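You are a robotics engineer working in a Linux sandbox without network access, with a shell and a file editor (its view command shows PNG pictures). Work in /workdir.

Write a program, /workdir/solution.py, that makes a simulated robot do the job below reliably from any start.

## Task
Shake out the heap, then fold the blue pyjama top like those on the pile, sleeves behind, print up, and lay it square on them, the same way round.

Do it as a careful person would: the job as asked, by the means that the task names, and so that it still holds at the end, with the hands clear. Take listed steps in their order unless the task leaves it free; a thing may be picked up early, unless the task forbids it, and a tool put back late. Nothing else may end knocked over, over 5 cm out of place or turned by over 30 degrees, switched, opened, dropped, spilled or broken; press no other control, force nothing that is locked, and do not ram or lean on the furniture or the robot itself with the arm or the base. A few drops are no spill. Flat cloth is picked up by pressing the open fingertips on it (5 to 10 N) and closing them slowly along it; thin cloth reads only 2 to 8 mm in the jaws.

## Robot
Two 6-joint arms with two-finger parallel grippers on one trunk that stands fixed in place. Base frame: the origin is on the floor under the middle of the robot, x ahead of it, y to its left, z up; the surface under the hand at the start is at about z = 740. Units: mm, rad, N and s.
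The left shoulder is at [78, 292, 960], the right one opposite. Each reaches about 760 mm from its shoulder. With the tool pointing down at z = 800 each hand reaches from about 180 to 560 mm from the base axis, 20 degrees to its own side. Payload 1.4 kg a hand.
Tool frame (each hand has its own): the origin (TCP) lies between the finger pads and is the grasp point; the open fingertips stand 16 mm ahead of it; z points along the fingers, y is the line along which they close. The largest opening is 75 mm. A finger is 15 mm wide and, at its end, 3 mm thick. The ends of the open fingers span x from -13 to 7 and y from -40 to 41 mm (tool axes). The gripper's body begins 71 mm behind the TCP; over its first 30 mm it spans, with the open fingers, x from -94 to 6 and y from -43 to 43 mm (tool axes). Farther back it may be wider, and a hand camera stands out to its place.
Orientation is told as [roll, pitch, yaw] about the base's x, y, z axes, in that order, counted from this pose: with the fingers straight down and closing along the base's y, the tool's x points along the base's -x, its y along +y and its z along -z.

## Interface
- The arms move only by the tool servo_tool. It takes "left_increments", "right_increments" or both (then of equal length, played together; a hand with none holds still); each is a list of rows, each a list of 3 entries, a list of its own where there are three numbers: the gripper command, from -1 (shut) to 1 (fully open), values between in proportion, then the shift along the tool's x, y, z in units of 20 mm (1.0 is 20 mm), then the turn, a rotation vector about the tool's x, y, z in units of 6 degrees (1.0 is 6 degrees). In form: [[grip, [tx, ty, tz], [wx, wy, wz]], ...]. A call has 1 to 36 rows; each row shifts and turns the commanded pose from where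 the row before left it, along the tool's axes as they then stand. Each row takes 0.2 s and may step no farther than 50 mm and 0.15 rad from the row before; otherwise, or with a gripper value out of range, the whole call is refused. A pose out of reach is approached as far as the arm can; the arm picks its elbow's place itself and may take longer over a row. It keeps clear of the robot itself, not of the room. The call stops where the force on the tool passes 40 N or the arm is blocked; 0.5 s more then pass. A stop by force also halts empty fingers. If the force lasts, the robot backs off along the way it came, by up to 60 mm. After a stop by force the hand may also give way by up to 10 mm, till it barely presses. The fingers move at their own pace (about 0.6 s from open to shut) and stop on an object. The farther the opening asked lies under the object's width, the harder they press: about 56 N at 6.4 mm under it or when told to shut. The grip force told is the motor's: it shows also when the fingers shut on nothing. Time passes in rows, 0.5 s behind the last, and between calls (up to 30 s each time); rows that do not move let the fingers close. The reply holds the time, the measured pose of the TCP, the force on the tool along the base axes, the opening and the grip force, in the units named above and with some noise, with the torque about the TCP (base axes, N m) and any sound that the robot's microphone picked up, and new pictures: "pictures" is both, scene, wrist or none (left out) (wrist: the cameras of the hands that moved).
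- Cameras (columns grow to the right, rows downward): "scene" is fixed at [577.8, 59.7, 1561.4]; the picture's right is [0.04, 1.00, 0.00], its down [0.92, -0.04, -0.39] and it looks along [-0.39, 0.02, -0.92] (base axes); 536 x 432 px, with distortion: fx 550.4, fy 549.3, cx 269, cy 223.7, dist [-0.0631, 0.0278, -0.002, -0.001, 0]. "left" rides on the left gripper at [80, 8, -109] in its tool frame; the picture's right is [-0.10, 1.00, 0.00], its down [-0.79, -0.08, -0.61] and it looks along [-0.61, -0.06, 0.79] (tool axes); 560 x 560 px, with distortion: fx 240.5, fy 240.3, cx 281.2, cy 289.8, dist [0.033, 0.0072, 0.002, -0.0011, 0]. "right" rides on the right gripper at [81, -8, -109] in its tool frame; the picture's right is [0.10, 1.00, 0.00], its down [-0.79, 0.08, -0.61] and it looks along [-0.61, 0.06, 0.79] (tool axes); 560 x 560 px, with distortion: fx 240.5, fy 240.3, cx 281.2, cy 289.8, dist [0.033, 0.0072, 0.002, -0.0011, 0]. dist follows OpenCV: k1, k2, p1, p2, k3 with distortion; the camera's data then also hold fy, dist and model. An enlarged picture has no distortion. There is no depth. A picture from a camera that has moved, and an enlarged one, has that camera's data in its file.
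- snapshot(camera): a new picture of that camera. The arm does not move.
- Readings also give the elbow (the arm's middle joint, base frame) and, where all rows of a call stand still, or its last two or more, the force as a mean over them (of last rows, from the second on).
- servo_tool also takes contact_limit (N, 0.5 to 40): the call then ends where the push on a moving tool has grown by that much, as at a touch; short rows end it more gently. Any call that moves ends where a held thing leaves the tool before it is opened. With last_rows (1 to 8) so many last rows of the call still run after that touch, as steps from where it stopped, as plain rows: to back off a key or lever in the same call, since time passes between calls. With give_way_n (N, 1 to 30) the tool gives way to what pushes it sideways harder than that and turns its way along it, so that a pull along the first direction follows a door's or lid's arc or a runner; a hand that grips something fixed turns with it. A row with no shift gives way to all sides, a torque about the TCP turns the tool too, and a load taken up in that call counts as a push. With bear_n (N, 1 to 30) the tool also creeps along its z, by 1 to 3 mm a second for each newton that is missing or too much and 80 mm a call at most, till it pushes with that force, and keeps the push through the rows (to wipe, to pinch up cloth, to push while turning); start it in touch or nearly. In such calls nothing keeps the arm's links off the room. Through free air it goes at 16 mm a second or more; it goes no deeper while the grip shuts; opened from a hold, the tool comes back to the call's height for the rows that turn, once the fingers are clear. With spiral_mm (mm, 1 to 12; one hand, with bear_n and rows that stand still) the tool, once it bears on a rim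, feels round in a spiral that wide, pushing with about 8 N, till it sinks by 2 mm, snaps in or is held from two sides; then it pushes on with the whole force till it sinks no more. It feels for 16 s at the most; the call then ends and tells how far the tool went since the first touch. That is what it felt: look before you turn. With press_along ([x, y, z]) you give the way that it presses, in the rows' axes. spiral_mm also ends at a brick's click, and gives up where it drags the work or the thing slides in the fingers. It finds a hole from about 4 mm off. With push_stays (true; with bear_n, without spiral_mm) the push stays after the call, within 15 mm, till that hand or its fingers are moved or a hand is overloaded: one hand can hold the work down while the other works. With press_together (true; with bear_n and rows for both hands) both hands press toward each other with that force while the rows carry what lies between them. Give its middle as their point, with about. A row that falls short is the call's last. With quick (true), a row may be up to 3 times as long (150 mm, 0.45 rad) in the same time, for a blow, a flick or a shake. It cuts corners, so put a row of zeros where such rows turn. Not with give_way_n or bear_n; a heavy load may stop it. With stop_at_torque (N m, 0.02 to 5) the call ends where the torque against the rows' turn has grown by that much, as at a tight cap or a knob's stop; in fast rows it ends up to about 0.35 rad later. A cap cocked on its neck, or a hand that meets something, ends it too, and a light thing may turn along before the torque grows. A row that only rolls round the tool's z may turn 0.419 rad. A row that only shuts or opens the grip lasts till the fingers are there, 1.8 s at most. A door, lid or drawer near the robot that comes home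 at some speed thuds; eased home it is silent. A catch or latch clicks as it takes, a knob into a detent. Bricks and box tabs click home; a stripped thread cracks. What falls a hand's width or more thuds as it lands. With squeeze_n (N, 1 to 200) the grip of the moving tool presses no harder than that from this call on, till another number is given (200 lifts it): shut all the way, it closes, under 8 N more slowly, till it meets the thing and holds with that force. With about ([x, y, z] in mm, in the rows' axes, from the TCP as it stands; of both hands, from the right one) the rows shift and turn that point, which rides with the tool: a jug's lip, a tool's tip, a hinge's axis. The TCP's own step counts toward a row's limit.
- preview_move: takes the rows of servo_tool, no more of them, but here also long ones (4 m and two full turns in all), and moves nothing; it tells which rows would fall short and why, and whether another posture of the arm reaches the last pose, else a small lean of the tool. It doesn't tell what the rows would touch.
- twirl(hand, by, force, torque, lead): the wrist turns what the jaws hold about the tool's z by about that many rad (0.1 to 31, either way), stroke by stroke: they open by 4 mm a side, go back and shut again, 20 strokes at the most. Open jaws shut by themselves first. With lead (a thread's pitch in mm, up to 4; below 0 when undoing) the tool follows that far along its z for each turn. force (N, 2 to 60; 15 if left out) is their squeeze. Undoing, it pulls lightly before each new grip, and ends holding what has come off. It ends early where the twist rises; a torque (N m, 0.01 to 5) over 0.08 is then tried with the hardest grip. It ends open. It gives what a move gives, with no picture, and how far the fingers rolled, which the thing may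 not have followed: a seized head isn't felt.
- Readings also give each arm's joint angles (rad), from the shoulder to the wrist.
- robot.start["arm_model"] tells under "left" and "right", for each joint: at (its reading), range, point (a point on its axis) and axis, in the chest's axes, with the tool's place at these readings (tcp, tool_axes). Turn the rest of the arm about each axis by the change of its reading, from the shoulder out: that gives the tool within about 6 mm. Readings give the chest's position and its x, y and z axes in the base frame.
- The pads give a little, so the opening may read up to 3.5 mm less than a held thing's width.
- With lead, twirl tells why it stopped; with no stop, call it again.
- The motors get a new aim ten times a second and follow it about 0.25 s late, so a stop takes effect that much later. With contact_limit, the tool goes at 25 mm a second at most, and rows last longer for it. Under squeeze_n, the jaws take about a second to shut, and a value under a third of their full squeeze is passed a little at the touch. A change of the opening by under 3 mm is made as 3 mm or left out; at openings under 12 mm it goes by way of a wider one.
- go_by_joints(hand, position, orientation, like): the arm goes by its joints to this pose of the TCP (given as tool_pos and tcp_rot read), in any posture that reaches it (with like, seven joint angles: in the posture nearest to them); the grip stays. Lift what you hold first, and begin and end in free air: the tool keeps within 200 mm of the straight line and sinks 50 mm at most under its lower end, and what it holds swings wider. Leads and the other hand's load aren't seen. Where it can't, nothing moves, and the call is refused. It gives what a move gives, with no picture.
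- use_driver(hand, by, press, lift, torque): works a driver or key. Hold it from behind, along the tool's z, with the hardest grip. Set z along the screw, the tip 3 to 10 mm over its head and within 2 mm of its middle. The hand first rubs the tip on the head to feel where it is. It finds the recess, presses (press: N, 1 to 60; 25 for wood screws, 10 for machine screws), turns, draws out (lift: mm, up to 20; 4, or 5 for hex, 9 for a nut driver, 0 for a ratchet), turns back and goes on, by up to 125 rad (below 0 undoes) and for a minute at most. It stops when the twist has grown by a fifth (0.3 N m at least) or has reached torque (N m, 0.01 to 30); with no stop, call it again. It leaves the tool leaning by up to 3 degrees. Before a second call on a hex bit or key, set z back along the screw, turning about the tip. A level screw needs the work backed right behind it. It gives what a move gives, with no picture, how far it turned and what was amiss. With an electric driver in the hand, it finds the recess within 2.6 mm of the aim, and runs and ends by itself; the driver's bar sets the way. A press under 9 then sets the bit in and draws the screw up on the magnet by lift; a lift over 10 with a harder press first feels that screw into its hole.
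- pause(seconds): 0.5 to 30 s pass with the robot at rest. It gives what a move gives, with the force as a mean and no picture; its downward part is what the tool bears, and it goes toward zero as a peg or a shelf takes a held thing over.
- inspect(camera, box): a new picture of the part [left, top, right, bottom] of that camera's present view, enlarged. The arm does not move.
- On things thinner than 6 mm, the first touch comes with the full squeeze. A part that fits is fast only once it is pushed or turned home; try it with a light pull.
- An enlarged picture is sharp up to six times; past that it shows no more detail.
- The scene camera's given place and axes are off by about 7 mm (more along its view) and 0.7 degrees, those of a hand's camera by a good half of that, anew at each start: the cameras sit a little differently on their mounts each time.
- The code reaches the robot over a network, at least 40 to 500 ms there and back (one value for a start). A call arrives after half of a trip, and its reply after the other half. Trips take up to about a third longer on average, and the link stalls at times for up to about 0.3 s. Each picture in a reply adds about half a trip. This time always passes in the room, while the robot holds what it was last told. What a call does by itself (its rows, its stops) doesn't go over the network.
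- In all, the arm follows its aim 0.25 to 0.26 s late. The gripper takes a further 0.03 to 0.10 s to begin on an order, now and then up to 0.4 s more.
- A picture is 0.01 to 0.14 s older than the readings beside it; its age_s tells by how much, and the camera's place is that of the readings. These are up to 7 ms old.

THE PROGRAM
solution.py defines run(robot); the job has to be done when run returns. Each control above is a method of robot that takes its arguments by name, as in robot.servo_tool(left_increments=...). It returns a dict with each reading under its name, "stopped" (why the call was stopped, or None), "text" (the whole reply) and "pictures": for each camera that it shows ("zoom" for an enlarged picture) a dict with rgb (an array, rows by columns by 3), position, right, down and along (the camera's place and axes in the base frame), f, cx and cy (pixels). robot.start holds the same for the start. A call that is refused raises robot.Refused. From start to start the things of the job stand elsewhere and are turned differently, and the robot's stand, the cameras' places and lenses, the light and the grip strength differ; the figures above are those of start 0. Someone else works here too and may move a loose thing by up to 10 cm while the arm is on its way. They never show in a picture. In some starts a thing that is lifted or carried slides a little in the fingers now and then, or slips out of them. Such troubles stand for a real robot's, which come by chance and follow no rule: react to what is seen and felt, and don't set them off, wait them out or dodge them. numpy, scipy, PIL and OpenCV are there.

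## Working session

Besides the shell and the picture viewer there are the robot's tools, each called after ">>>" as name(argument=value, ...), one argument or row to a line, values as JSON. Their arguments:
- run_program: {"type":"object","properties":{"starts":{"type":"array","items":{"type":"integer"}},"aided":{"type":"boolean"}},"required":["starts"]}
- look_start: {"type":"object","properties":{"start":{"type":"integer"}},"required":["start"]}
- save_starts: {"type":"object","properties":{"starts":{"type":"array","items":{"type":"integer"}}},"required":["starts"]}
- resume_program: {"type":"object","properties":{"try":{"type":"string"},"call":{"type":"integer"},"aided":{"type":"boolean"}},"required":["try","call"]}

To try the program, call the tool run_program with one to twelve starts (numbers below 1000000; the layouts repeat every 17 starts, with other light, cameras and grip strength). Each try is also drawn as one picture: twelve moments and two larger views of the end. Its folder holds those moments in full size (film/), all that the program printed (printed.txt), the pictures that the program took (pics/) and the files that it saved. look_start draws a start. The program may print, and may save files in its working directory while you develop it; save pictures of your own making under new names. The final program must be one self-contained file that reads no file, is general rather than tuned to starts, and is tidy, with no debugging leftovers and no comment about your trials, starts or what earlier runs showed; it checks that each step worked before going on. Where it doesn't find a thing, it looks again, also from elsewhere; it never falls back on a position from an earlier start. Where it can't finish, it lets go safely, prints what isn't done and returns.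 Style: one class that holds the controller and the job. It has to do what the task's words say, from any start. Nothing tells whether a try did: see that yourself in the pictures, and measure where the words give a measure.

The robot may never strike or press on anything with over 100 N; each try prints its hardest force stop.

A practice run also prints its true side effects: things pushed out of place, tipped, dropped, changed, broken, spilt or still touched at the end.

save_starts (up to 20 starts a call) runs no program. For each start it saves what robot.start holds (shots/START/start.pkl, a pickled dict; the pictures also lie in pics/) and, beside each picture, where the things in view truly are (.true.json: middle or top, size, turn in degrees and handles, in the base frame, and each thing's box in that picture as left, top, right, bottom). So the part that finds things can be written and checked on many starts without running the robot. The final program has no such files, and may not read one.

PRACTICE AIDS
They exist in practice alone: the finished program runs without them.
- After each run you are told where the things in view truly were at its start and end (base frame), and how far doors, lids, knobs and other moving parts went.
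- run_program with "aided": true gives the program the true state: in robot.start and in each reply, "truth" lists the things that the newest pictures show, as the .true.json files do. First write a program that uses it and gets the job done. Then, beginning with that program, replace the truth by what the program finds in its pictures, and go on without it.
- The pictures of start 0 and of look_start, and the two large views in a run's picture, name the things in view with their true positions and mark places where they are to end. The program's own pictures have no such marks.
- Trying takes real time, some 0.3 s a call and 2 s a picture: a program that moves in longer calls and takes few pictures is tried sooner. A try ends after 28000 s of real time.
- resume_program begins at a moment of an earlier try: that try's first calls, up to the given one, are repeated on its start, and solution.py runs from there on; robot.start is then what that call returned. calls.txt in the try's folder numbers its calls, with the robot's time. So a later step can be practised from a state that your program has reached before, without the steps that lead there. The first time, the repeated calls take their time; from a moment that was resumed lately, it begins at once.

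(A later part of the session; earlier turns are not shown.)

```bash
cd /workdir; wc -l dev/*.py; cat dev/a_geom.py dev/b_arm.py
```

```text
   254 dev/a_geom.py
   201 dev/b_arm.py
   189 dev/base.py
   164 dev/c_eye.py
    95 dev/d_map.py
   136 dev/e_hand.py
     4 dev/ed.py
     5 dev/exp10.py
     7 dev/exp11.py
    19 dev/exp12.py
     4 dev/exp13.py
    14 dev/exp14.py
     8 dev/exp15.py
     9 dev/exp16.py
    29 dev/exp17.py
    19 dev/exp18.py
    21 dev/exp19.py
     4 dev/exp20.py
    29 dev/exp21.py
    18 dev/exp22.py
   153 dev/f_room.py
    57 dev/fake.py
    54 dev/fitcal.py
    26 dev/fitcal2.py
    45 dev/fitcal3.py
    41 dev/fitgap.py
   201 dev/g_pile.py
   221 dev/h_job.py
    48 dev/kin.py
    58 dev/manh.py
    22 dev/off.py
    31 dev/probe3.py
    42 dev/probe4.py
    24 dev/push1.py
    38 dev/sfm.py
     9 dev/show.py
    21 dev/st.py
    19 dev/stage.py
    30 dev/vis.py
    55 dev/z_dev.py
  2424 total
"""Shakes out a crumpled pyjama top, folds it and lays it on the pile of folded ones.

Units are mm, degrees and N, in the robot's base frame. A pose is (position, rotation matrix) of a
hand's TCP. On the garment, s runs from the collar to the hem and t across it from its middle.
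"""
import contextlib
import itertools
from collections import namedtuple

import cv2
import numpy as np
from scipy import ndimage
from scipy.optimize import least_squares
from scipy.spatial.transform import Rotation

HANDS = ("left", "right")
TABLE_Z = 740.0
PILE_Z = 782.0
PILE_HALF = np.array([114.5, 94.5])
PILE_GYRATION = 75.0  # of its friction on the table
PUSH_LEAN, PUSH_Z, PUSH_LEG, PUSH_GAIN, PUSH_GRIP, PUSH_LEAD, PUSH_SHORT = 6, 748.5, 17, 0.65, 0.68, 0.6, 10
PUSH_EFFORT = {"left": 2.5, "right": 1.0}
MOON = np.array([165.0, -10.0])  # (s, t) of the middle of the print's moon
# The print as discs (s and t from there, radius): the moon, the bite out of it, and the stars.
PRINT_DISCS = [(-8.8, 11.2, 39.8), (-24.1, 30.3, 33.1), (-27, 37, 8), (-32, -46, 5), (10, 67, 5), (38, -31, 5), (42, 41, 5)]
# Poses (radius, azimuth, z, tilt, spin) of the left and right hand from which the room is first seen.
SURVEY = [((330, 8, 1030, 12, 30), (330, -10, 1030, 12, -30)), ((380, -35, 1060, 23, -30), (320, -55, 1060, 15, 30)),
          ((220, -25, 1110, 32), (220, 25, 1110, 32))]
PARKED = (230, 0, 1090, 25)
# Ways (s, height, tilt) along which the hands lay the top down: by its cuffs, by its hem, and by its middle.
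CUFF_LAY = [(660, 350, 60), (640, 295, 55), (545, 185, 40), (430, 75, 20), (345, 15, 5)]
HEM_LAY = [(715, 455, 70), (690, 415, 65), (600, 320, 55), (500, 215, 45), (400, 110, 30), (312, 14, 10)]
HALF_LAY = [(290, 250, 35), (275, 190, 35), (180, 160, 35), (100, 105, 35), (45, 50, 40), (10, 12, 45)]
LAY_SHEAR, LAY_REST = 0.09, 6
PILE_LAY = [(-80, 345, 30), (-55, 305, 30), (5, 245, 35), (50, 200, 40), (100, 172, 45), (145, 163, 45), (100, 188, 45), (77, 184, 45),
            (33, 132, 40), (-9, 80, 40), (-51, 36, 45), (-79, 14, 45)]
LINE_GAP, LINE_FORCE, HALF_TWIST, CREEP = 3.0, 8.0, 12, 0.022
CUFF_INSETS, CUFF_CLOSING, CUFF_OPENING, CUFF_SPIN, CUFF_REACH = [(-10, 0), (12, -12)], 48, 30, 30, 645
HEM_INSET, HEM_CLOSING, HEM_OPENING, HEM_TAUT = (4, 20), 0, 32, 10
HALF_LENGTH, MID_SKEW, MID_INSET, MID_OPENING, MID_TAUT = 221, -1.0, 20, 44, 15
SIDE_FOLD, SHOULDER_INSET, FOLD_INSET, LINE_OPENING, LINE_TAUT, LAY_FORWARD, OFFSET_GAIN = 86, 20, 18, 44, 15, 21, 0.9
UPRIGHT, LINE_LEANS, LAY_LEANS, LINE_TWIST = {"left": 0, "right": 0}, {"left": 35, "right": 0}, {"left": 10, "right": 0}, 12
UP = np.array([0.0, 0.0, 1.0])
FINGERS_DOWN = np.diag([-1.0, 1.0, -1.0])
FINGERTIPS = np.array([-3.0, 0.0, 16.0])
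FINGER_SLANTS = np.array([[22.0, 12.0], [22.0, -12.0], [0.0, 15.0], [0.0, -15.0]])  # of the shut fingers' edges, about y and x
OPEN_TIP = np.array([5.1, 39.6, 16.0])
CAMERA = np.array([80.0, 0.0, -109.0])
WRIST_TO_TCP = np.array([44.0, 0.0, 166.3])
ARM_BASE = {"left": np.array([60.0, 300.0, 960.0]), "right": np.array([60.0, -300.0, 960.0])}
SHOULDER, UPPER_ARM, FOREARM, FOREARM_BEND, WRIST = 20.0, 264.0, 252.24, 0.24018, 73.9
JOINT_MIN = np.array([-2.58, -1.535, 0.6, -1.535, 0.035, -2.059])
JOINT_MAX = np.array([2.58, 2.059, 3.054, 1.535, 3.106, 2.059])
JOINT_LAG = np.array([4.5, 15, 12, 12, 9.5, 8.3]) / 1000  # how far friction makes a joint trail its command
JOINT_SAG = np.array([0, -2, 7, -1, 0, 0]) / 1000
ARM_STIFFNESS = 65000.0  # N/mm downward, times the square of the reach
BODY = np.array([165.0, 432.0, 850.0])  # the front, side and top of the box that the robot stands on
KEEP_OUT = np.array([262.0, 494.0])  # fingertips near the table hardly get inside this box round the robot
# Spheres that wrap an arm: link (upper arm, forearm, wrist, tool), x and z on it, radius, and how far the centre
# stays from the robot's body and from the table.
SPHERE_LINK, SPHERE_X, SPHERE_Z, SPHERE_RADIUS, BODY_GAP, TABLE_GAP = np.array([
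    [0, 190, 0, 40, 60, 0], [0, 266, 0, 55, 60, 0], [1, 68, 43, 52, 60, 50], [1, 122, 34, 38, 60, 50],
    [1, 184, 12, 33, 60, 50], [1, 256, 0, 42, 60, 60], [2, 0, -78, 38, 55, 60], [2, 50, -82, 35, 55, 40],
    [2, 90, -88, 29, 55, 40], [3, -44, -130, 42, 65, 60], [3, -44, -90, 52, 80, 55], [3, -28, -55, 42, 74, 38],
    [3, -10, -25, 26, 54, 15], [3, 0, 0, 20, 44, -99], [3, 25, -115, 18, 34, 25], [3, 80, -109, 22, 34, 26]]).T


def turn(axis, degrees):
    """Rotation matrix about the x (0), y (1) or z (2) axis."""
    c, s = np.cos(np.radians(degrees)), np.sin(np.radians(degrees))
    i, j = (axis + 1) % 3, (axis + 2) % 3
    matrix = np.eye(3)
    matrix[i, i], matrix[i, j], matrix[j, i], matrix[j, j] = c, -s, s, c
    return matrix


def from_rotvec(vector):
    return Rotation.from_rotvec(vector).as_matrix()


def to_rotvec(matrix):
    return Rotation.from_matrix(matrix).as_rotvec()


def unit(degrees):
    return np.stack([np.cos(np.radians(degrees)), np.sin(np.radians(degrees))], axis=-1)


def bearing(vector):
    return np.degrees(np.arctan2(np.asarray(vector)[..., 1], np.asarray(vector)[..., 0]))


def wrap(degrees, period=360.0):
    return (degrees + period / 2) % period - period / 2


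def at_height(xy, z):
    return np.array([xy[0], xy[1], z], float)


def attitude(heading, tilt, spin=0.0):
    """Fingers that lean by tilt toward the heading; at no spin they close across the heading."""
    return turn(2, heading) @ turn(1, -tilt) @ turn(2, spin) @ FINGERS_DOWN


def joints_for(hand, pose):
    """Joint angles (rad) that give a pose; where the arm is too short, the elbow's lies far beyond its range."""
    position, rotation = pose[:2]
    wrist = position - rotation @ WRIST_TO_TCP - ARM_BASE[hand]
    pan = np.arctan2(wrist[1], wrist[0])
    into_plane = turn(2, -np.degrees(pan))
    fingers, wrist = into_plane @ rotation[:, 2], into_plane @ wrist
    side, pitch = np.arcsin(np.clip(fingers[1], -1, 1)), np.arctan2(fingers[0], -fingers[2])
    u, v = wrist[0] - SHOULDER - WRIST * np.sin(pitch), wrist[2] + WRIST * np.cos(pitch)
    span = np.hypot(u, v)
    cosine = (UPPER_ARM ** 2 + span ** 2 - FOREARM ** 2) / (2 * UPPER_ARM * span)
    upper = np.arctan2(v, u) + np.arccos(np.clip(cosine, -1, 1))
    fore = np.arctan2(v - UPPER_ARM * np.sin(upper), u - UPPER_ARM * np.cos(upper)) - FOREARM_BEND
    lacking = max(span - UPPER_ARM - FOREARM, 0) / 50
    roll = (turn(1, -np.degrees(pitch)) @ turn(0, np.degrees(side))).T @ into_plane @ rotation @ FINGERS_DOWN
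    return np.array([pan, np.pi / 2 - upper, upper - fore - lacking, np.pi / 2 + fore - pitch, np.pi / 2 + side,
                     np.arctan2(roll[1, 0], roll[0, 0])])


def pose_for(hand, joints):
    upper = np.pi / 2 - joints[1]
    fore = upper - joints[2] + FOREARM_BEND
    pitch = np.pi - joints[1] - joints[2] - joints[3]
    wrist = np.array([SHOULDER + UPPER_ARM * np.cos(upper) + FOREARM * np.cos(fore) + WRIST * np.sin(pitch), 0.0,
                      UPPER_ARM * np.sin(upper) + FOREARM * np.sin(fore) - WRIST * np.cos(pitch)])
    pan = turn(2, np.degrees(joints[0]))
    rotation = (pan @ turn(1, -np.degrees(pitch)) @ turn(0, np.degrees(joints[4]) - 90)
                @ turn(2, np.degrees(joints[5])) @ FINGERS_DOWN)
    return ARM_BASE[hand] + pan @ wrist + rotation @ WRIST_TO_TCP, rotation


def spheres(hand, pose, joints):
    """Centres of the spheres that wrap an arm."""
    upper = np.pi / 2 - joints[1]
    slopes = np.exp(1j * np.array([upper, upper - joints[2] + FOREARM_BEND, np.pi - joints[1:4].sum()]))
    starts = SHOULDER + np.cumsum([0, UPPER_ARM * slopes[0], FOREARM * slopes[1]])
    on_arm = SPHERE_LINK < 3
    link = SPHERE_LINK[on_arm]
    flat = starts[link] + slopes[link] * (SPHERE_X + 1j * SPHERE_Z)[on_arm]
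    arm = ARM_BASE[hand] + np.array([flat.real * np.cos(joints[0]), flat.real * np.sin(joints[0]), flat.imag]).T
    return np.vstack([arm, pose[0] + np.array([SPHERE_X, SPHERE_Z]).T[~on_arm] @ pose[1][:, ::2].T])


def sphere_gaps(left, right):
    return np.linalg.norm(left[:, None] - right, axis=2) - SPHERE_RADIUS[:, None] - SPHERE_RADIUS


def gap_between(poses):
    """The free space between the two arms at {hand: pose}."""
    return float(sphere_gaps(*(spheres(hand, poses[hand], joints_for(hand, poses[hand])) for hand in HANDS)).min())


def tips_of(pose):
    return pose[0] + pose[1] @ FINGERTIPS


def on_tips(point, rotation):
    """The pose whose lowest fingertip edge is at a point."""
    return np.array(point, float) - rotation @ FINGERTIPS + UP * 9 * abs(rotation[2, 0]), rotation


def raised(pose, height):
    return pose[0] + UP * height, pose[1]


def backed(pose, distance):
    return pose[0] - distance * pose[1][:, 2], pose[1]


def azimuth(hand, point):
    return bearing(np.asarray(point)[..., :2] - ARM_BASE[hand][:2])


def radial_pose(hand, radius, azimuth, z, tilt, spin=0.0):
    return at_height(ARM_BASE[hand][:2] + radius * unit(azimuth), z), attitude(azimuth, tilt, spin)


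def off_box(points, half):
    """How far points lie outside a box round the origin."""
    beyond = np.abs(points) - half
    return np.linalg.norm(np.maximum(beyond, 0), axis=-1) + np.minimum(beyond.max(axis=-1), 0)


def hardship(value, easy, utmost):
    """A cost that begins where a value passes what is easy, and grows steeply beyond the utmost."""
    share = np.maximum((value - easy) / (utmost - easy), 0)
    return 4 * share ** 2 + 6 * share ** 4


def print_pattern():
    """Weights, on cells of 2 mm round the moon's middle, of where the print lies."""
    cells = np.moveaxis(np.mgrid[-80:81:2, -80:81:2], 0, -1)
    outer, inner, *stars = (np.clip((radius - np.linalg.norm(cells - (s, t), axis=2)) / 3 + 0.5, 0, 1)
                            for s, t, radius in PRINT_DISCS)
    pattern = np.maximum(outer - inner, 0) + 1.5 * sum(stars)
    return (pattern / pattern.sum()).astype(np.float32)


def box_pattern(half):
    """Weights, on cells of 2 mm, of a rectangle's rim: positive inside its edges and negative outside."""
    outside = (np.abs(np.moveaxis(np.mgrid[-180:181:2, -180:181:2], 0, -1)) - half).max(axis=2)
    pattern = -np.tanh(outside / 3) * (np.abs(outside) < 26)
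    return (pattern / np.abs(pattern).sum()).astype(np.float32)


Outline = namedtuple("Outline", "grid mask z views")  # the cells at height z that the top covers in some views


class Unfinished(Exception):
    """The job cannot go on; the message tells why."""


class Setback(Exception):
    """A step did not work, and the top has to be spread out anew; the message tells why."""


class Frame:
    """Plane coordinates (s, t) with their origin and the heading of s in the base frame, and a grid on them."""

    def __init__(self, origin, heading, s_range=(-400, 400), t_range=(-400, 400), cell=2.0):
        self.origin, self.heading, self.cell = np.array(origin[:2], float), heading, cell
        self.s, self.t = np.arange(*s_range, cell), np.arange(*t_range, cell)
        self.shape = len(self.s), len(self.t)

    def xy(self, s, t):
        return self.origin + np.multiply.outer(s, unit(self.heading)) + np.multiply.outer(t, unit(self.heading + 90))

    def st(self, xy):
        return (np.asarray(xy)[..., :2] - self.origin) @ np.array([unit(self.heading), unit(self.heading + 90)]).T

    def moved(self, s, t, degrees=0.0):
        return Frame(self.xy(s, t), self.heading + degrees)

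    def offset_of(self, other):
        """How far another frame lies from this one, and by how many degrees it is turned."""
        return np.linalg.norm(other.origin - self.origin), abs(wrap(other.heading - self.heading))

    def grid(self, s_range, t_range, cell=2.0):
        return Frame(self.origin, self.heading, s_range, t_range, cell)

    def points(self, z):
        return np.dstack([self.xy(*np.meshgrid(self.s, self.t, indexing="ij")), np.full(self.shape, z)])

    def cells(self, mask):
        """The (s, t) of a mask's cells."""
        return np.c_[self.s[rows], self.t[columns]]




class TopFolder:
    """The controller of both arms and their cameras, and the folding job."""

    def __init__(self, robot):
        self.robot = robot
        self.reply = robot.start
        self.wrist_error = {hand: np.zeros(6) for hand in HANDS}
        self.mount_error = {hand: np.zeros(3) for hand in HANDS}
        self.seat_error = {hand: np.zeros(3) for hand in HANDS}
        self.opening = {hand: float(self.reply[hand + "_finger_gap"]) for hand in HANDS}
        self.sent = {hand: self.read_pose(hand) for hand in HANDS}
        self.adrift = set()
        self.white, self.print_offsets = {}, {}
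        self.room_yaw = None
        self.table = None
        self.home = self.pile = self.pushes_home = None
        self.pile_away = False
        self.spread_at = self.halve_at = self.pile_at = None

    # ------------------------------------------------------------------ postures

    def read_pose(self, hand):
        rotation = Rotation.from_euler("xyz", self.reply[hand + "_tcp_rot"]).as_matrix() @ FINGERS_DOWN
        return np.array(self.reply[hand + "_tool_pos"], float), rotation

    def shifted(self, hand, pose, sign):
        """Turns a pose as read into the true one (sign 1), or a true one into its reading (sign -1)."""
        joints = joints_for(hand, pose)
        return pose_for(hand, joints + sign * self.wrist_error[hand]) if joints[2] > FOREARM_BEND else pose[:2]

    def pose(self, hand):
        return self.shifted(hand, self.read_pose(hand), 1)

    def aim(self, hand):
        return self.shifted(hand, self.sent[hand], 1)

    def strains(self, poses, pile=None):
        """By how much poses (about mm) pass the margins kept from the joints' ends, the robot, the table and a pile.

        The second result tells how far the two arms come inside the margin between them.
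        """
        own, centres = [], {}
        for hand, pose in poses.items():
            joints = joints_for(hand, pose)
            centres[hand] = places = spheres(hand, pose, joints)
            joints = joints - self.wrist_error[hand]
            below = TABLE_GAP + TABLE_Z - places[:, 2]
            own += [(0.1 - np.minimum(joints - JOINT_MIN, JOINT_MAX - joints)) * 120, BODY_GAP - off_box(places, BODY),
                    105 - np.linalg.norm(places - ARM_BASE[hand], axis=1), below]
            if pile:
                own.append(np.minimum(below + PILE_Z - TABLE_Z, SPHERE_RADIUS - off_box(pile.st(places), PILE_HALF)))
        mutual = 45 - sphere_gaps(centres["left"], centres["right"]).min(axis=1) if len(poses) == 2 else np.zeros(1)
        return np.maximum(np.concatenate(own), 0), np.maximum(mutual, 0)

    def arranged(self, points, wishes, guesses=None, twist=15.0, lean=25.0, level=1.0, pile=None, rises=(0,)):
        """Poses with the fingertips at points that fit the arms, turned as near to the wished rotations as can be.

        twist and lean tell by how many degrees they may readily differ; level, how far (sine) the closing line may
        slope. Gives the cost and the poses; the cost is infinite where they do not fit.
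        """
        hands, guesses = list(points), guesses or wishes

        def poses_of(values):
            return {hand: on_tips(points[hand], from_rotvec(values[3 * index:][:3]) @ guesses[hand])
                    for index, hand in enumerate(hands)}

        def misfit(values):
            poses = poses_of(values)
            parts = [values / 1.2]
            for rise in rises:
                own, mutual = self.strains({hand: raised(pose, rise) for hand, pose in poses.items()}, pile)
                parts += [own, mutual / 8]
            for hand, (_, rotation) in poses.items():
                turned = wrap(bearing(rotation[:, 1]) - bearing(wishes[hand][:, 1]))
                parts += [[turned / twist, rotation[2, 1] / level], (rotation - wishes[hand])[:, 2] / np.radians(lean)]
            return np.concatenate(parts)

        fit = least_squares(misfit, np.zeros(3 * len(hands)), x_scale=0.3, ftol=1e-3, xtol=1e-3, max_nfev=40)
        poses = poses_of(fit.x)
        own, mutual = self.strains(poses, pile)
        return (fit.cost if own.max() < 7 and mutual.max() < 38 else np.inf), poses

    def fitted(self, points, wishes, guesses=None, twist=15.0):
        """As arranged, but the hands turn farther from the wished rotations where nothing else fits."""
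        for slack, start in ((1, guesses), (3, guesses), (3, {hand: attitude(azimuth(hand, points[hand]), 15) for hand in points})):
            cost, poses = self.arranged(points, wishes, start, twist * slack, 25 * slack)
            if np.isfinite(cost):
                return poses
        raise Unfinished("a place is out of the arms' reach")

    def eased(self, hand, pose):
        """The pose, leant and turned as far as the arm needs to fit."""
        if self.strains({hand: pose})[0].max() < 7:
            return pose
        return self.fitted({hand: tips_of(pose) - UP * 9 * abs(pose[1][2, 0])}, {hand: pose[1]})[hand]

    # ------------------------------------------------------------------ moves

    def play(self, paths, **options):
        """Plays lists of (position, rotation, opening), one entry a row; tells whether all of it was done."""
        count = len(next(iter(paths.values())))
        if count > 36:
            return (self.play({hand: path[:count // 2] for hand, path in paths.items()}, **options)
                    and self.play({hand: path[count // 2:] for hand, path in paths.items()}, **options))
        ends, rows = {}, {}
        for hand, path in paths.items():
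            position, rotation = self.sent[hand]
            rows[hand + "_increments"] = steps = []
            for entry in path:
                next_position, next_rotation = self.shifted(hand, entry, -1)
                steps.append([float(np.clip(entry[2] / 37.5 - 1, -1, 1)),
                              (rotation.T @ (next_position - position) / 20).tolist(),
                              (to_rotvec(rotation.T @ next_rotation) / np.radians(6)).tolist()])
                position, rotation = next_position, next_rotation
            ends[hand] = position, rotation
        self.reply = self.robot.servo_tool(**rows, **options)
        self.sent.update(ends)
        for hand, path in paths.items():
            self.opening[hand] = path[-1][2]
            if self.reply["stopped"] or hand + " hand out of reach" in self.reply["text"]:
                self.sent[hand] = self.read_pose(hand)
                self.adrift.add(hand)
        return not self.reply["stopped"] and all(np.linalg.norm(self.sent[hand][0] - ends[hand][0]) < 25 for hand in paths)

    def regain(self, hands):
        """Sets the commanded pose of hands in free air anew where a move that was cut short has left it uncertain."""
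        for hand in self.adrift & set(hands):
            position, rotation = self.sent[hand]
            if position[2] > TABLE_Z + 80:
                with contextlib.suppress(self.robot.Refused):
                    self.reply = self.robot.go_by_joints(
                        hand=hand, position=position.tolist(), like=list(self.reply[hand + "_joint angles"]),
                        orientation=Rotation.from_matrix(rotation @ FINGERS_DOWN).as_euler("xyz").tolist())
                    self.adrift.remove(hand)

    @staticmethod
    def between(hand, start, end, count, by_joints):
        shares = np.arange(1, count + 1) / count
        if by_joints:
            first, last = joints_for(hand, start), joints_for(hand, end)
            return [pose_for(hand, first + (last - first) * share) for share in shares]
        twist = to_rotvec(start[1].T @ end[1])
        return [(start[0] + (end[0] - start[0]) * share, start[1] @ from_rotvec(twist * share)) for share in shares]

    def rows_through(self, ways, step, by_joints=False, max_turn=0.135):
        """Cuts equally long lists of poses into rows that the hands can play together."""
        paths = {hand: [] for hand in ways}
        here = {hand: self.aim(hand) for hand in ways}
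        for index in range(len(next(iter(ways.values())))):
            count = 1
            while True:
                legs = {hand: self.between(hand, here[hand], ways[hand][index], count, by_joints) for hand in ways}
                need = max(max(np.linalg.norm(b[0] - a[0]) / step, np.linalg.norm(to_rotvec(a[1].T @ b[1])) / max_turn)
                           for hand, leg in legs.items() for a, b in zip([here[hand]] + leg, leg))
                if need <= 1:
                    break
                if count > 100:
                    raise Unfinished("there is no smooth way to a pose")
                count = max(count + 1, int(count * need))
            for hand, leg in legs.items():
                paths[hand] += [pose + (self.opening[hand],) for pose in leg]
                here[hand] = leg[-1]
        return paths

    def move(self, ways, step=45.0, by_joints=False, settle=0, **options):
        """Moves hands through poses ({hand: pose or list of poses}), then rests for some rows."""
        ways = {hand: [self.eased(hand, pose) for pose in (way if isinstance(way, list) else [way])]
                for hand, way in ways.items()}
        paths = self.rows_through(ways, step, by_joints, 0.4 if options.get("quick") else 0.135)
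        return self.play({hand: path + path[-1:] * settle for hand, path in paths.items()}, **options)

    def least_gap(self, paths):
        """The least free space between the arms along paths; a hand that has none stands still."""
        count = len(next(iter(paths.values())))
        return min(gap_between({hand: paths[hand][row] if hand in paths else self.aim(hand) for hand in HANDS})
                   for row in range(count))

    def travel(self, poses, **options):
        """Moves free hands to poses by their joints: together, or one after the other where that is safer."""
        self.regain(poses)
        ways = {hand: [self.eased(hand, pose)] for hand, pose in poses.items()}
        if len(poses) == 2:
            plans = [ways]
            for first, second in (HANDS, HANDS[::-1]):
                here, there = {hand: [self.aim(hand)] for hand in HANDS}, [radial_pose(second, *PARKED)]
                plans += [{first: ways[first] * 2, second: here[second] + ways[second]},
                          {first: here[first] + ways[first] * 2, second: there * 2 + ways[second]}]
            ways = max(plans, key=lambda plan: min(self.least_gap(self.rows_through(plan, 45, True)), 45) - 6 * len(plan["left"]))
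        return self.move(ways, by_joints=True, settle=1, **options)

    def jaws(self, hands, opening):
        return self.play({hand: [self.aim(hand) + (opening,)] for hand in hands})

    def holds(self, hand):
        return self.opening[hand] == 0 and 0.7 < self.reply[hand + "_finger_gap"] < 20

    def park(self, hand):
        self.travel({hand: radial_pose(hand, *PARKED)})
```

```bash
cd /workdir; cat dev/c_eye.py dev/d_map.py dev/e_hand.py
```

```text
    # --------------------------------------------------------------- cameras

    def view_of(self, camera, picture):
        """A picture with its lens and, for a hand's camera, the joints and the camera's seat on the tool."""
        left, _, right = np.linalg.svd(np.array([picture["right"], picture["down"], picture["along"]], float).T)
        view = dict(camera=camera, rgb=self.balanced(camera, picture["rgb"]), position=np.array(picture["position"], float),
                    rotation=left @ right, dist=np.array(picture.get("dist", np.zeros(5)), float),
                    lens=np.array([[picture["f"], 0, picture["cx"]],
                                   [0, picture.get("fy", picture["f"]), picture["cy"]], [0, 0, 1]], float))
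        if camera in HANDS:
            position, rotation = self.read_pose(camera)
            view["joints"] = joints_for(camera, (position, rotation))
            view["seat"] = rotation.T @ (view["position"] - position), rotation.T @ view["rotation"]
        view["lines"] = self.find_lines(view)
        return view

    def balanced(self, camera, rgb):
        """The picture with the pale surroundings of that camera's first picture as grey of value 1."""
        rgb = rgb.astype(np.float32)
        if camera not in self.white:
            value = rgb.mean(axis=2)
            self.white[camera] = np.median(rgb[value > np.percentile(value, 75)], axis=0)
        return rgb / self.white[camera]

    @staticmethod
    def rays(view, pixels):
        """Unit rays through pixels, in the camera's axes."""
        flat = cv2.undistortPoints(np.asarray(pixels, float).reshape(-1, 1, 2), view["lens"], view["dist"])
        rays = np.c_[flat.reshape(-1, 2), np.ones(len(flat))]
        return rays / np.linalg.norm(rays, axis=1)[:, None]

    @staticmethod
    def project(view, points):
        """Pixels at which points appear; far outside the picture for points that the lens doesn't cover."""
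        local = (points - view["position"]) @ view["rotation"]
        depth = np.maximum(local[..., 2], 1e-3)
        x, y = local[..., 0] / depth, local[..., 1] / depth
        covered = x * x + y * y < 3.5
        x, y = np.where(covered, x, 2.0), np.where(covered, y, 2.0)
        k1, k2, p1, p2, k3 = view["dist"]
        r2 = x * x + y * y
        gain = 1 + r2 * (k1 + r2 * (k2 + r2 * k3))
        u = view["lens"][0, 0] * (x * gain + 2 * p1 * x * y + p2 * (r2 + 2 * x * x)) + view["lens"][0, 2]
        v = view["lens"][1, 1] * (y * gain + p1 * (r2 + 2 * y * y) + 2 * p2 * x * y) + view["lens"][1, 2]
        return np.where(covered, u, -99).astype(np.float32), np.where(covered, v, -99).astype(np.float32)

    def find_lines(self, view):
        """Straight edges of the room: the rays to their two ends and their lengths in pixels."""
        rgb = cv2.GaussianBlur(view["rgb"], (0, 0), 0.8)
        grey = rgb.mean(axis=2)
        white = np.percentile(grey, 99)
        stretched = np.clip((grey / white - 0.25) * 340, 0, 255).astype(np.uint8)
        found = cv2.createLineSegmentDetector(0, 0.8, 0.6, 0.6).detect(stretched)[0]
        ends = np.zeros((0, 2, 2)) if found is None else found.reshape(-1, 2, 2)
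        other = (rgb.max(axis=2) < 0.3 * white) | (rgb[..., 2] > 1.3 * rgb[..., 0])
        other = cv2.dilate(other.astype(np.uint8), np.ones((9, 9)))
        along = ends[:, :1] + (ends[:, 1:] - ends[:, :1]) * np.linspace(0, 1, 7)[:, None]
        on_other = ndimage.map_coordinates(other, [along[..., 1], along[..., 0]], order=0, mode="nearest")
        length = np.linalg.norm(ends[:, 0] - ends[:, 1], axis=1)
        keep = (length > 18) & (on_other.mean(axis=1) < 0.5)
        if not keep.any():
            return np.zeros((0, 3)), np.zeros((0, 3)), np.zeros(0)
        return self.rays(view, ends[keep, 0]), self.rays(view, ends[keep, 1]), length[keep]

    @staticmethod
    def line_planes(view):
        """Normals of the planes through the camera and each line, and how far (rad) each may be off."""
        first, second, length = view["lines"]
        normals = np.cross(first, second)
        return normals / np.linalg.norm(normals, axis=1)[:, None], 0.002 + 0.35 / length

    def line_score(self, view, rotations, blur):
        """How well the lines run along the room's axes under each camera-to-room rotation."""
        normals, error = self.line_planes(view)
        off = np.abs(np.einsum("mij,nj->mni", rotations, normals)).min(axis=2)
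        return (np.sqrt(view["lines"][2]) * np.exp(-0.5 * (off / np.hypot(error, blur)) ** 2)).sum(axis=1)

    def align(self, view, guess, leeway, blurs):
        """Refines a camera-to-room rotation on the lines; gives it with its information matrix."""
        normals, error = self.line_planes(view)
        rotation = guess
        for blur in blurs:
            turned = normals @ rotation.T
            axis = np.abs(turned).argmin(axis=1)
            off, spread = turned[np.arange(len(turned)), axis], np.hypot(error, blur)
            weight = 1 / spread ** 2 / (1 + (off / spread / 2) ** 2) ** 2
            slope = np.cross(turned, np.eye(3)[axis])
            information = slope.T @ (slope * weight[:, None]) + np.eye(3) / leeway ** 2
            pull = slope.T @ (weight * off) + to_rotvec(rotation @ guess.T) / leeway ** 2
            rotation = from_rotvec(-np.linalg.solve(information, pull)) @ rotation
        return rotation, information

    def camera_pose(self, view, wrist_error, mount_error):
        position, rotation = pose_for(view["camera"], view["joints"] + wrist_error)
        seat = view["seat"][0] + self.seat_error[view["camera"]]
        return position + rotation @ seat, rotation @ from_rotvec(mount_error) @ view["seat"][1]

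    def seat_camera(self, hand, views):
        """Finds where a camera truly sits on its hand from where the open fingertips show in its views."""
        views = [view for view in views if view["camera"] == hand]
        grey = np.max([cv2.GaussianBlur(view["rgb"].mean(axis=2), (0, 0), 0.6) for view in views], axis=0)
        seat, rotation = views[0]["seat"]
        on_tool = dict(views[0], position=seat, rotation=from_rotvec(self.mount_error[hand]) @ rotation)
        tips = []
        for side in (-1, 1):
            grid = Frame((0, side * OPEN_TIP[1]), 0, (-35, 30), (-18, 18), 0.25)
            patch = cv2.remap(grey, *self.project(on_tool, grid.points(OPEN_TIP[2])), cv2.INTER_LINEAR)
            finger = grid.cells(patch <= (np.percentile(patch, 3) + np.percentile(patch, 80)) / 2)
            tips.append(at_height(grid.xy(*finger[finger[:, 0] > finger[:, 0].max() - 2].mean(axis=0)), OPEN_TIP[2]))
        scale = 2 * OPEN_TIP[1] / np.linalg.norm(tips[1] - tips[0])
        error = OPEN_TIP * (1, 0, 1) - scale * (np.mean(tips, axis=0) - seat) - seat
        if np.linalg.norm(error) < 20:
            self.seat_error[hand] = error

    def calibrate(self, views):
        """Finds the room's yaw and the offsets of the wrist joints from the room's straight lines."""
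        views = [view for view in views if view["camera"] in HANDS and len(view["lines"][2]) > 10]
        span = np.radians(np.arange(-7.5, 7.6, 1.5))
        leans = from_rotvec(np.stack(np.meshgrid(span, span, [0.0]), -1).reshape(-1, 3))
        yaws = np.arange(-45, 45, 1.5)
        tries = np.array([turn(2, -yaw) for yaw in yaws])[:, None] @ leans
        scores = [self.line_score(view, tries.reshape(-1, 3, 3) @ view["rotation"], 0.012).reshape(len(yaws), -1)
                  for view in views]
        yaw = yaws[np.argmax(ndimage.gaussian_filter1d(sum(score.max(axis=1) for score in scores), 1, mode="wrap"))]
        tries = (np.array([turn(2, -yaw - step) for step in np.arange(-6, 6.1, 1.5)])[:, None] @ leans).reshape(-1, 3, 3)
        measured = []
        for view in views:
            guesses = tries @ view["rotation"]
            best = np.argsort(-self.line_score(view, guesses, 0.012))[:6]
            fits = [self.align(view, guess, 0.07, (0.02, 0.012, 0.008, 0.004, 0.002, 0, 0)) for guess in guesses[best]]
            rotation, information = max(fits, key=lambda fit: self.line_score(view, fit[0][None], 0.002)[0])
            spread = np.linalg.inv(information) + np.eye(3) * np.radians(0.25) ** 2
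            measured.append((view, rotation, np.linalg.cholesky(np.linalg.inv(spread)).T))

        def unpack(values, hand):
            own = values[1 + 6 * HANDS.index(hand):][:6]
            return np.r_[0, 0, 0, own[:3]], own[3:]

        def misfit(values):
            parts = [values[1:] / np.radians([3, 3, 3, 0.4, 0.4, 0.4] * 2)]
            for view, rotation, weight in measured:
                modelled = turn(2, -values[0]) @ self.camera_pose(view, *unpack(values, view["camera"]))[1]
                off = weight @ to_rotvec(rotation @ modelled.T)
                parts.append(off / (1 + off @ off / 9) ** 0.4)
            return np.concatenate(parts)

        fit = least_squares(misfit, np.r_[yaw, np.zeros(12)], x_scale=np.r_[1, np.full(12, 0.02)])
        self.room_yaw = fit.x[0]
        for hand in HANDS:
            self.wrist_error[hand], self.mount_error[hand] = unpack(fit.x, hand)
            self.seat_camera(hand, views)

    def locate(self, view):
        """Gives a view its true place and axes."""
        to_room = turn(2, -self.room_yaw)
        if view["camera"] in HANDS:
            hand = view["camera"]
            _, rotation = self.camera_pose(view, self.wrist_error[hand], self.mount_error[hand])
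            refined = to_room.T @ self.align(view, to_room @ rotation, 0.007, (0.015, 0.008, 0.004, 0.002, 0))[0]
            sag = to_rotvec(refined @ rotation.T)[:2] @ unit(np.degrees(view["joints"][0]) + 90)
            wrist_error = self.wrist_error[hand] + [0, 0, 0, sag, 0, 0]
            view["position"] = self.camera_pose(view, wrist_error, self.mount_error[hand])[0]
            view["rotation"] = refined
        return view
    @staticmethod
    def colours(view):
        """Masks of a picture, by name: the blue top, the pile, its top garment, the print's moon and the robot's parts."""
        def filled(mask):
            return ndimage.binary_fill_holes(cv2.morphologyEx(mask.astype(np.uint8), cv2.MORPH_CLOSE, np.ones((3, 3))))

        if "masks" not in view:
            rgb = cv2.GaussianBlur(view["rgb"], (0, 0), 0.7)
            red, green, blue = rgb.transpose(2, 0, 1)
            ground = (blue > 1.45 * red + 0.015) & (blue > 1.15 * green)
            coloured = rgb.max(axis=2) > 1.5 * rgb.min(axis=2) + 0.03
            top, moon = filled(ground), (red > 1.4 * blue + 0.02) & (green > 0.75 * red) & (green < red)
            dark = ~top & ~coloured & (rgb.max(axis=2) < 0.4)
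            dark = cv2.dilate(cv2.morphologyEx(dark.astype(np.uint8), cv2.MORPH_OPEN, np.ones((4, 4))), np.ones((7, 7))) > 0
            enclosed = cv2.morphologyEx((ground | dark).astype(np.uint8), cv2.MORPH_CLOSE, np.ones((21, 21))) > 0
            view["masks"] = dict(top=top, pile=filled(coloured | ground), upper=filled(red > 1.9 * blue + 0.02) & ~top, moon=moon,
                                 print=moon | enclosed & (red > 0.75 * blue) & ~dark, clear=~dark)
        return view["masks"]

    def on_grid(self, view, grid, z, *names):
        """Which cells of a grid at height z a view shows, and which of them lie in the named masks."""
        masks, (u, v) = self.colours(view), self.project(view, grid.points(z))
        return [cv2.remap(masks["clear"].astype(np.uint8), u, v, cv2.INTER_NEAREST) > 0] + [
            cv2.remap(masks[name].astype(np.float32), u, v, cv2.INTER_LINEAR, borderMode=cv2.BORDER_REPLICATE) > 0.5
            for name in names]

    def outline_shift(self, view, outline, point, spread):
        """How far an outline lies off near a point in a close view, and how well it then fits."""
        grid, mask, z, _ = outline
        patch = Frame(point, 0, *[(-2 * spread, 2 * spread)] * 2, 1.0)
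        seen, blue = self.on_grid(view, patch, z, "top")
        wider = Frame(point, 0, *[(-2 * spread - 24, 2 * spread + 24)] * 2, 1.0)
        cells = (grid.st(wider.points(z)) - (grid.s[0], grid.t[0])) / grid.cell
        known = ndimage.map_coordinates(mask.astype(np.float32), cells.transpose(2, 0, 1), order=1)
        weight = seen * np.exp(-np.add.outer(patch.s ** 2, patch.t ** 2) / (2 * spread ** 2))
        if weight.sum() < 300:
            return np.zeros(2), 1.0
        match = cv2.matchTemplate(2 * known - 1, (weight * (2 * blue - 1) / weight.sum()).astype(np.float32), cv2.TM_CCORR)
        shifts = np.stack(np.meshgrid(*[np.arange(24, -25, -1.0)] * 2, indexing="ij"), axis=-1)
        best = np.unravel_index(np.argmax(match - 3.3e-3 / spread * (shifts ** 2).sum(axis=2)), match.shape)
        return shifts[best], float(match[best])

    def patches(self, views, grid, heights, name):
        """The patches of a grid that lie in a mask at each height and in each view that shows them, largest first."""
        inside, outside = np.zeros(grid.shape, bool), np.zeros(grid.shape, bool)
        for view, z in itertools.product(views, heights):
            seen, within = self.on_grid(view, grid, z, name)
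            inside |= seen & within
            outside |= seen & ~within
        labels = ndimage.label(ndimage.binary_opening(inside & ~outside))[0]
        order = np.argsort(-np.bincount(labels.ravel())[1:])[:6]
        return [ndimage.binary_fill_holes(labels == index + 1) for index in order]

    def silhouette(self, views, grid, z):
        """The cells of a grid at height z that the blue top covers."""
        return (self.patches(views, grid, [z], "top") + [np.zeros(grid.shape, bool)])[0]

    def match(self, view, name, heights, pattern, guess, shift, twist):
        """How well a pattern fits a mask at all of some heights near a guessed frame, and the frame where it fits best."""
        half = len(pattern) // 2
        grid = guess.grid(*[(-shift - 2 * half, shift + 2 * half + 1)] * 2)
        seen, inside = np.all([self.on_grid(view, grid, z, name) for z in heights], axis=0)
        picture = cv2.GaussianBlur((seen * (2.0 * inside - 1)).astype(np.float32), (0, 0), 0.8)
        turned = (cv2.warpAffine(pattern, cv2.getRotationMatrix2D((half, half), angle, 1), pattern.shape)
                  for angle in range(-twist, twist + 1, 2))
        fits = np.array([cv2.matchTemplate(picture, weights, cv2.TM_CCORR) for weights in turned])
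        peak = np.maximum(fits - fits.max() + 0.06, 0)
        labels = ndimage.label(peak)[0]
        angle, s, t = ndimage.center_of_mass(peak * (labels == labels.flat[fits.argmax()]))
        return fits.max(), guess.moved(grid.cell * s - shift, grid.cell * t - shift, 2 * angle - twist)

    def print_frame(self, view, guess, z, shift=120, twist=30):
        """The garment's frame near a guess, from its print at height z, or None if the view doesn't show enough of it."""
        score, frame = self.match(view, "print", [z], print_pattern(), guess.moved(*MOON), shift, twist)
        return frame.moved(*-MOON) if score > 0.2 else None

    def pictures_from(self, poses):
        self.travel(poses, pictures="wrist")
        return [self.locate(self.view_of(hand, self.reply["pictures"][hand])) for hand in poses]

    def look(self, centre, back=260.0, height=1110.0):
        """The views of both hands' cameras from where they overlook a place."""
        radii = {hand: np.clip(np.linalg.norm(centre - ARM_BASE[hand][:2]) - back, 200, 420) for hand in HANDS}
        return self.pictures_from({hand: radial_pose(hand, radii[hand], azimuth(hand, centre), height, 27) for hand in HANDS})

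    def look_down(self, centre, hand="right", height=1120.0):
        """The view of one hand's camera from as nearly above a place as its arm gets."""
        radius, outward = np.linalg.norm(centre - ARM_BASE[hand][:2]), azimuth(hand, centre)
        for back in range(20, 600, 20):
            rotation = attitude(outward, np.degrees(np.arctan2(back, height - PILE_Z)) - 14)
            pose = at_height(centre - back * unit(outward), height) - rotation @ CAMERA, rotation
            if back > radius - 250 or self.strains({hand: pose})[0].max() < 4:
                return self.pictures_from({hand: pose})[0]
        raise Unfinished("a place is too far away to be seen")


    # ---------------------------------------------------------------- grasps

    def grasps_at(self, points, closing, twist=15.0, reversal=0.0, leans=UPRIGHT):
        """Poses with level fingertips at points that close about along a bearing, or None.

        reversal is what it costs a hand to point its y axis against the bearing.
        """
        choices = []
        for hand, point in points.items():
            outward = azimuth(hand, point)
            off = wrap(closing - 90 - outward, 180)
            offs = [off] + ([off - np.sign(off) * 180] if abs(off) > 55 else [])
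            choices.append([(attitude(outward + off, 5 + leans[hand]), attitude(outward + off / 2, 20)) for off in offs])
        options = [self.arranged(points, *({hand: own[part] for hand, own in zip(points, choice)} for part in (0, 1)),
                                 twist=twist, level=0.04, pile=self.pile, rises=(0, 50))
                   for choice in itertools.product(*choices)]
        cost, poses = min(options, key=lambda option: option[0] + reversal * sum(
            rotation[:2, 1] @ unit(closing) < 0 for _, rotation in option[1].values()))
        return poses if np.isfinite(cost) else None

    def ways_through(self, stations, turned=0.0, heading=None, twist=15.0, grasps=None, leans=UPRIGHT):
        """Poses through stations ({hand: fingertip point}, tilt) for hands that turn their load by so many degrees.

        The turn counts from the grasps, or from the present poses. The fingers tilt toward the heading, or away from the
        arm's base, and lean about their closing line.
        """
        last = {hand: self.aim(hand)[1] for hand in stations[0][0]}
        closings = {hand: bearing((grasps[hand][1] if grasps else last[hand])[:, 1]) + turned for hand in last}
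        ways = {hand: [] for hand in last}
        for points, tilt in stations:
            toward = {hand: azimuth(hand, point) if heading is None else heading for hand, point in points.items()}
            wishes = {hand: attitude(toward[hand], tilt, closings[hand] - 90 - toward[hand]) @ turn(1, -leans[hand]) for hand in points}
            for hand, pose in self.fitted(points, wishes, last, twist).items():
                ways[hand].append(pose)
                last[hand] = pose[1]
        return ways

    def close_view(self, hand):
        view = self.view_of(hand, self.reply["pictures"][hand])
        view["position"], view["rotation"] = self.camera_pose(view, self.wrist_error[hand], self.mount_error[hand])
        return view

    def corrections(self, grasps, outline, spread, by_print):
        """From hands above their grasps: by how much each has to shift to meet the outline as planned.

        Along the bearing by_print, each goes by where its own camera saw the print.
        """
        shifts = {}
        for hand in grasps:
            view, point = self.close_view(hand), tips_of(grasps[hand])
            shift, match = self.outline_shift(view, outline, point, spread)
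            if match < 0.55:
                raise Setback("the top no longer lies as it was seen")
            slant = (point - view["position"])[:2] / (view["position"][2] - point[2])
            shifts[hand] = shift - slant * (slant @ shift) / (slant @ slant + 0.5) if match > 0.8 else np.zeros(2)
            if by_print is not None:
                shifts[hand] += unit(by_print) * (unit(by_print) @ (self.print_offsets.get(hand, 0) - shifts[hand]))
            self.note("shift", hand, shift, shifts[hand], round(match, 2))
        return shifts

    def press_and_close(self, grasps, opening, force):
        """Lowers the open fingertips on cloth, presses, and closes them along it."""
        if not self.move({hand: (position + at_height(-16 * rotation[:2, 2], 22), rotation)
                          for hand, (position, rotation) in grasps.items()}, step=30, settle=2):
            return
        paths, gives = {}, {hand: np.sum((pose[0] - ARM_BASE[hand])[:2] ** 2) / ARM_STIFFNESS for hand, pose in grasps.items()}
        for hand in grasps:
            position, rotation = self.aim(hand)
            aim = position + at_height(0.7 * np.clip(position - self.pose(hand)[0], -12, 12), -22)
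            paths[hand] = [(aim - UP * share * min(8 * gives[hand], 12), rotation, opening) for share in (-0.3, 0.5, 1, 1)]
        if not self.play(paths):
            return
        for hand in grasps:
            position, rotation = self.aim(hand)
            aim = at_height(position, self.pose(hand)[0][2] - np.clip(force * gives[hand], 6, 30))
            paths[hand] = [(aim, rotation, opening * share) for share in (1, 1, 0)]
        self.play(paths)

    def pinch(self, grasps, outline, opening, hover=70.0, force=7.0, spread=22, by_print=None):
        """Pinches up cloth with each hand, after a close look at it; a hand that misses tries again, wider and harder."""
        if grasps is None:
            raise Setback("the top cannot be reached as it lies")
        missing = grasps
        for attempt in range(3):
            for hand in missing:
                self.opening[hand] = opening + 8 * attempt
            if self.travel({hand: raised(pose, hover) for hand, pose in missing.items()}, pictures="wrist"):
                if attempt == 0:
                    shifts = self.corrections(grasps, outline, spread, by_print)
                    missing = grasps = {hand: (pose[0] + at_height(shifts[hand], 0), pose[1]) for hand, pose in grasps.items()}
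                self.press_and_close(missing, opening + 8 * attempt, force + 1.5 * attempt)
            missing = {hand: pose for hand, pose in missing.items() if not self.holds(hand)}
            if not missing:
                return grasps
            self.note("missed", list(missing))
            self.jaws(missing, opening)
        raise Setback("a pinch finds no cloth")

    def carry(self, ways, **options):
        """Moves hands that hold cloth, and checks that they still do; after a stop they go on from the nearest pose."""
        ways = {hand: way if isinstance(way, list) else [way] for hand, way in ways.items()}
        for _ in range(3):
            self.regain(ways)
            done = self.move(ways, **options)
            if not all(self.holds(hand) for hand in ways):
                raise Setback("the cloth slipped out of a hand")
            if done:
                return
            nearest = np.argmin(sum(np.linalg.norm([pose[0] - self.pose(hand)[0] for pose in way], axis=1) for hand, way in ways.items()))
            ways, options = {hand: way[nearest:] for hand, way in ways.items()}, dict(options, step=20)
        raise Setback("an arm was stopped")

    def hands_apart(self):
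        return np.linalg.norm(np.subtract(*(tips_of(self.pose(hand)) for hand in HANDS))[:2])

    def let_go(self, hands=HANDS, opening=26.0, rise=70.0):
        self.jaws(hands, opening)
        self.move(self.ways_through([({hand: tips_of(self.aim(hand)) + UP * rise for hand in hands}, 10)], twist=40))

    def shake(self, stroke, times):
        aims = {hand: self.aim(hand) for hand in HANDS}
        self.play({hand: [(position - UP * share * stroke, rotation, 0.0) for share in [1, 0] * times]
                   for hand, (position, rotation) in aims.items()}, quick=True)

    @staticmethod
    def abreast(frame, stations, width, floor=TABLE_Z):
        """Stations of both hands side by side, from (s, height over the floor, tilt) in a frame."""
        return [({hand: at_height(frame.xy(s, side * width / 2), floor + height) for hand, side in zip(HANDS, (1, -1))}, tilt)
                for s, height, tilt in stations]

    def pair(self, frame, stations, width, toe_in, spins=(0, 0)):
        """Poses of both hands abreast that lean along a frame's heading, turned toward each other by toe_in."""
        return {hand: [self.eased(hand, on_tips(points[hand], attitude(frame.heading - side * toe_in, tilt, spin)))
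                       for points, tilt in self.abreast(frame, stations, width)]
                for hand, side, spin in zip(HANDS, (1, -1), spins)}
```

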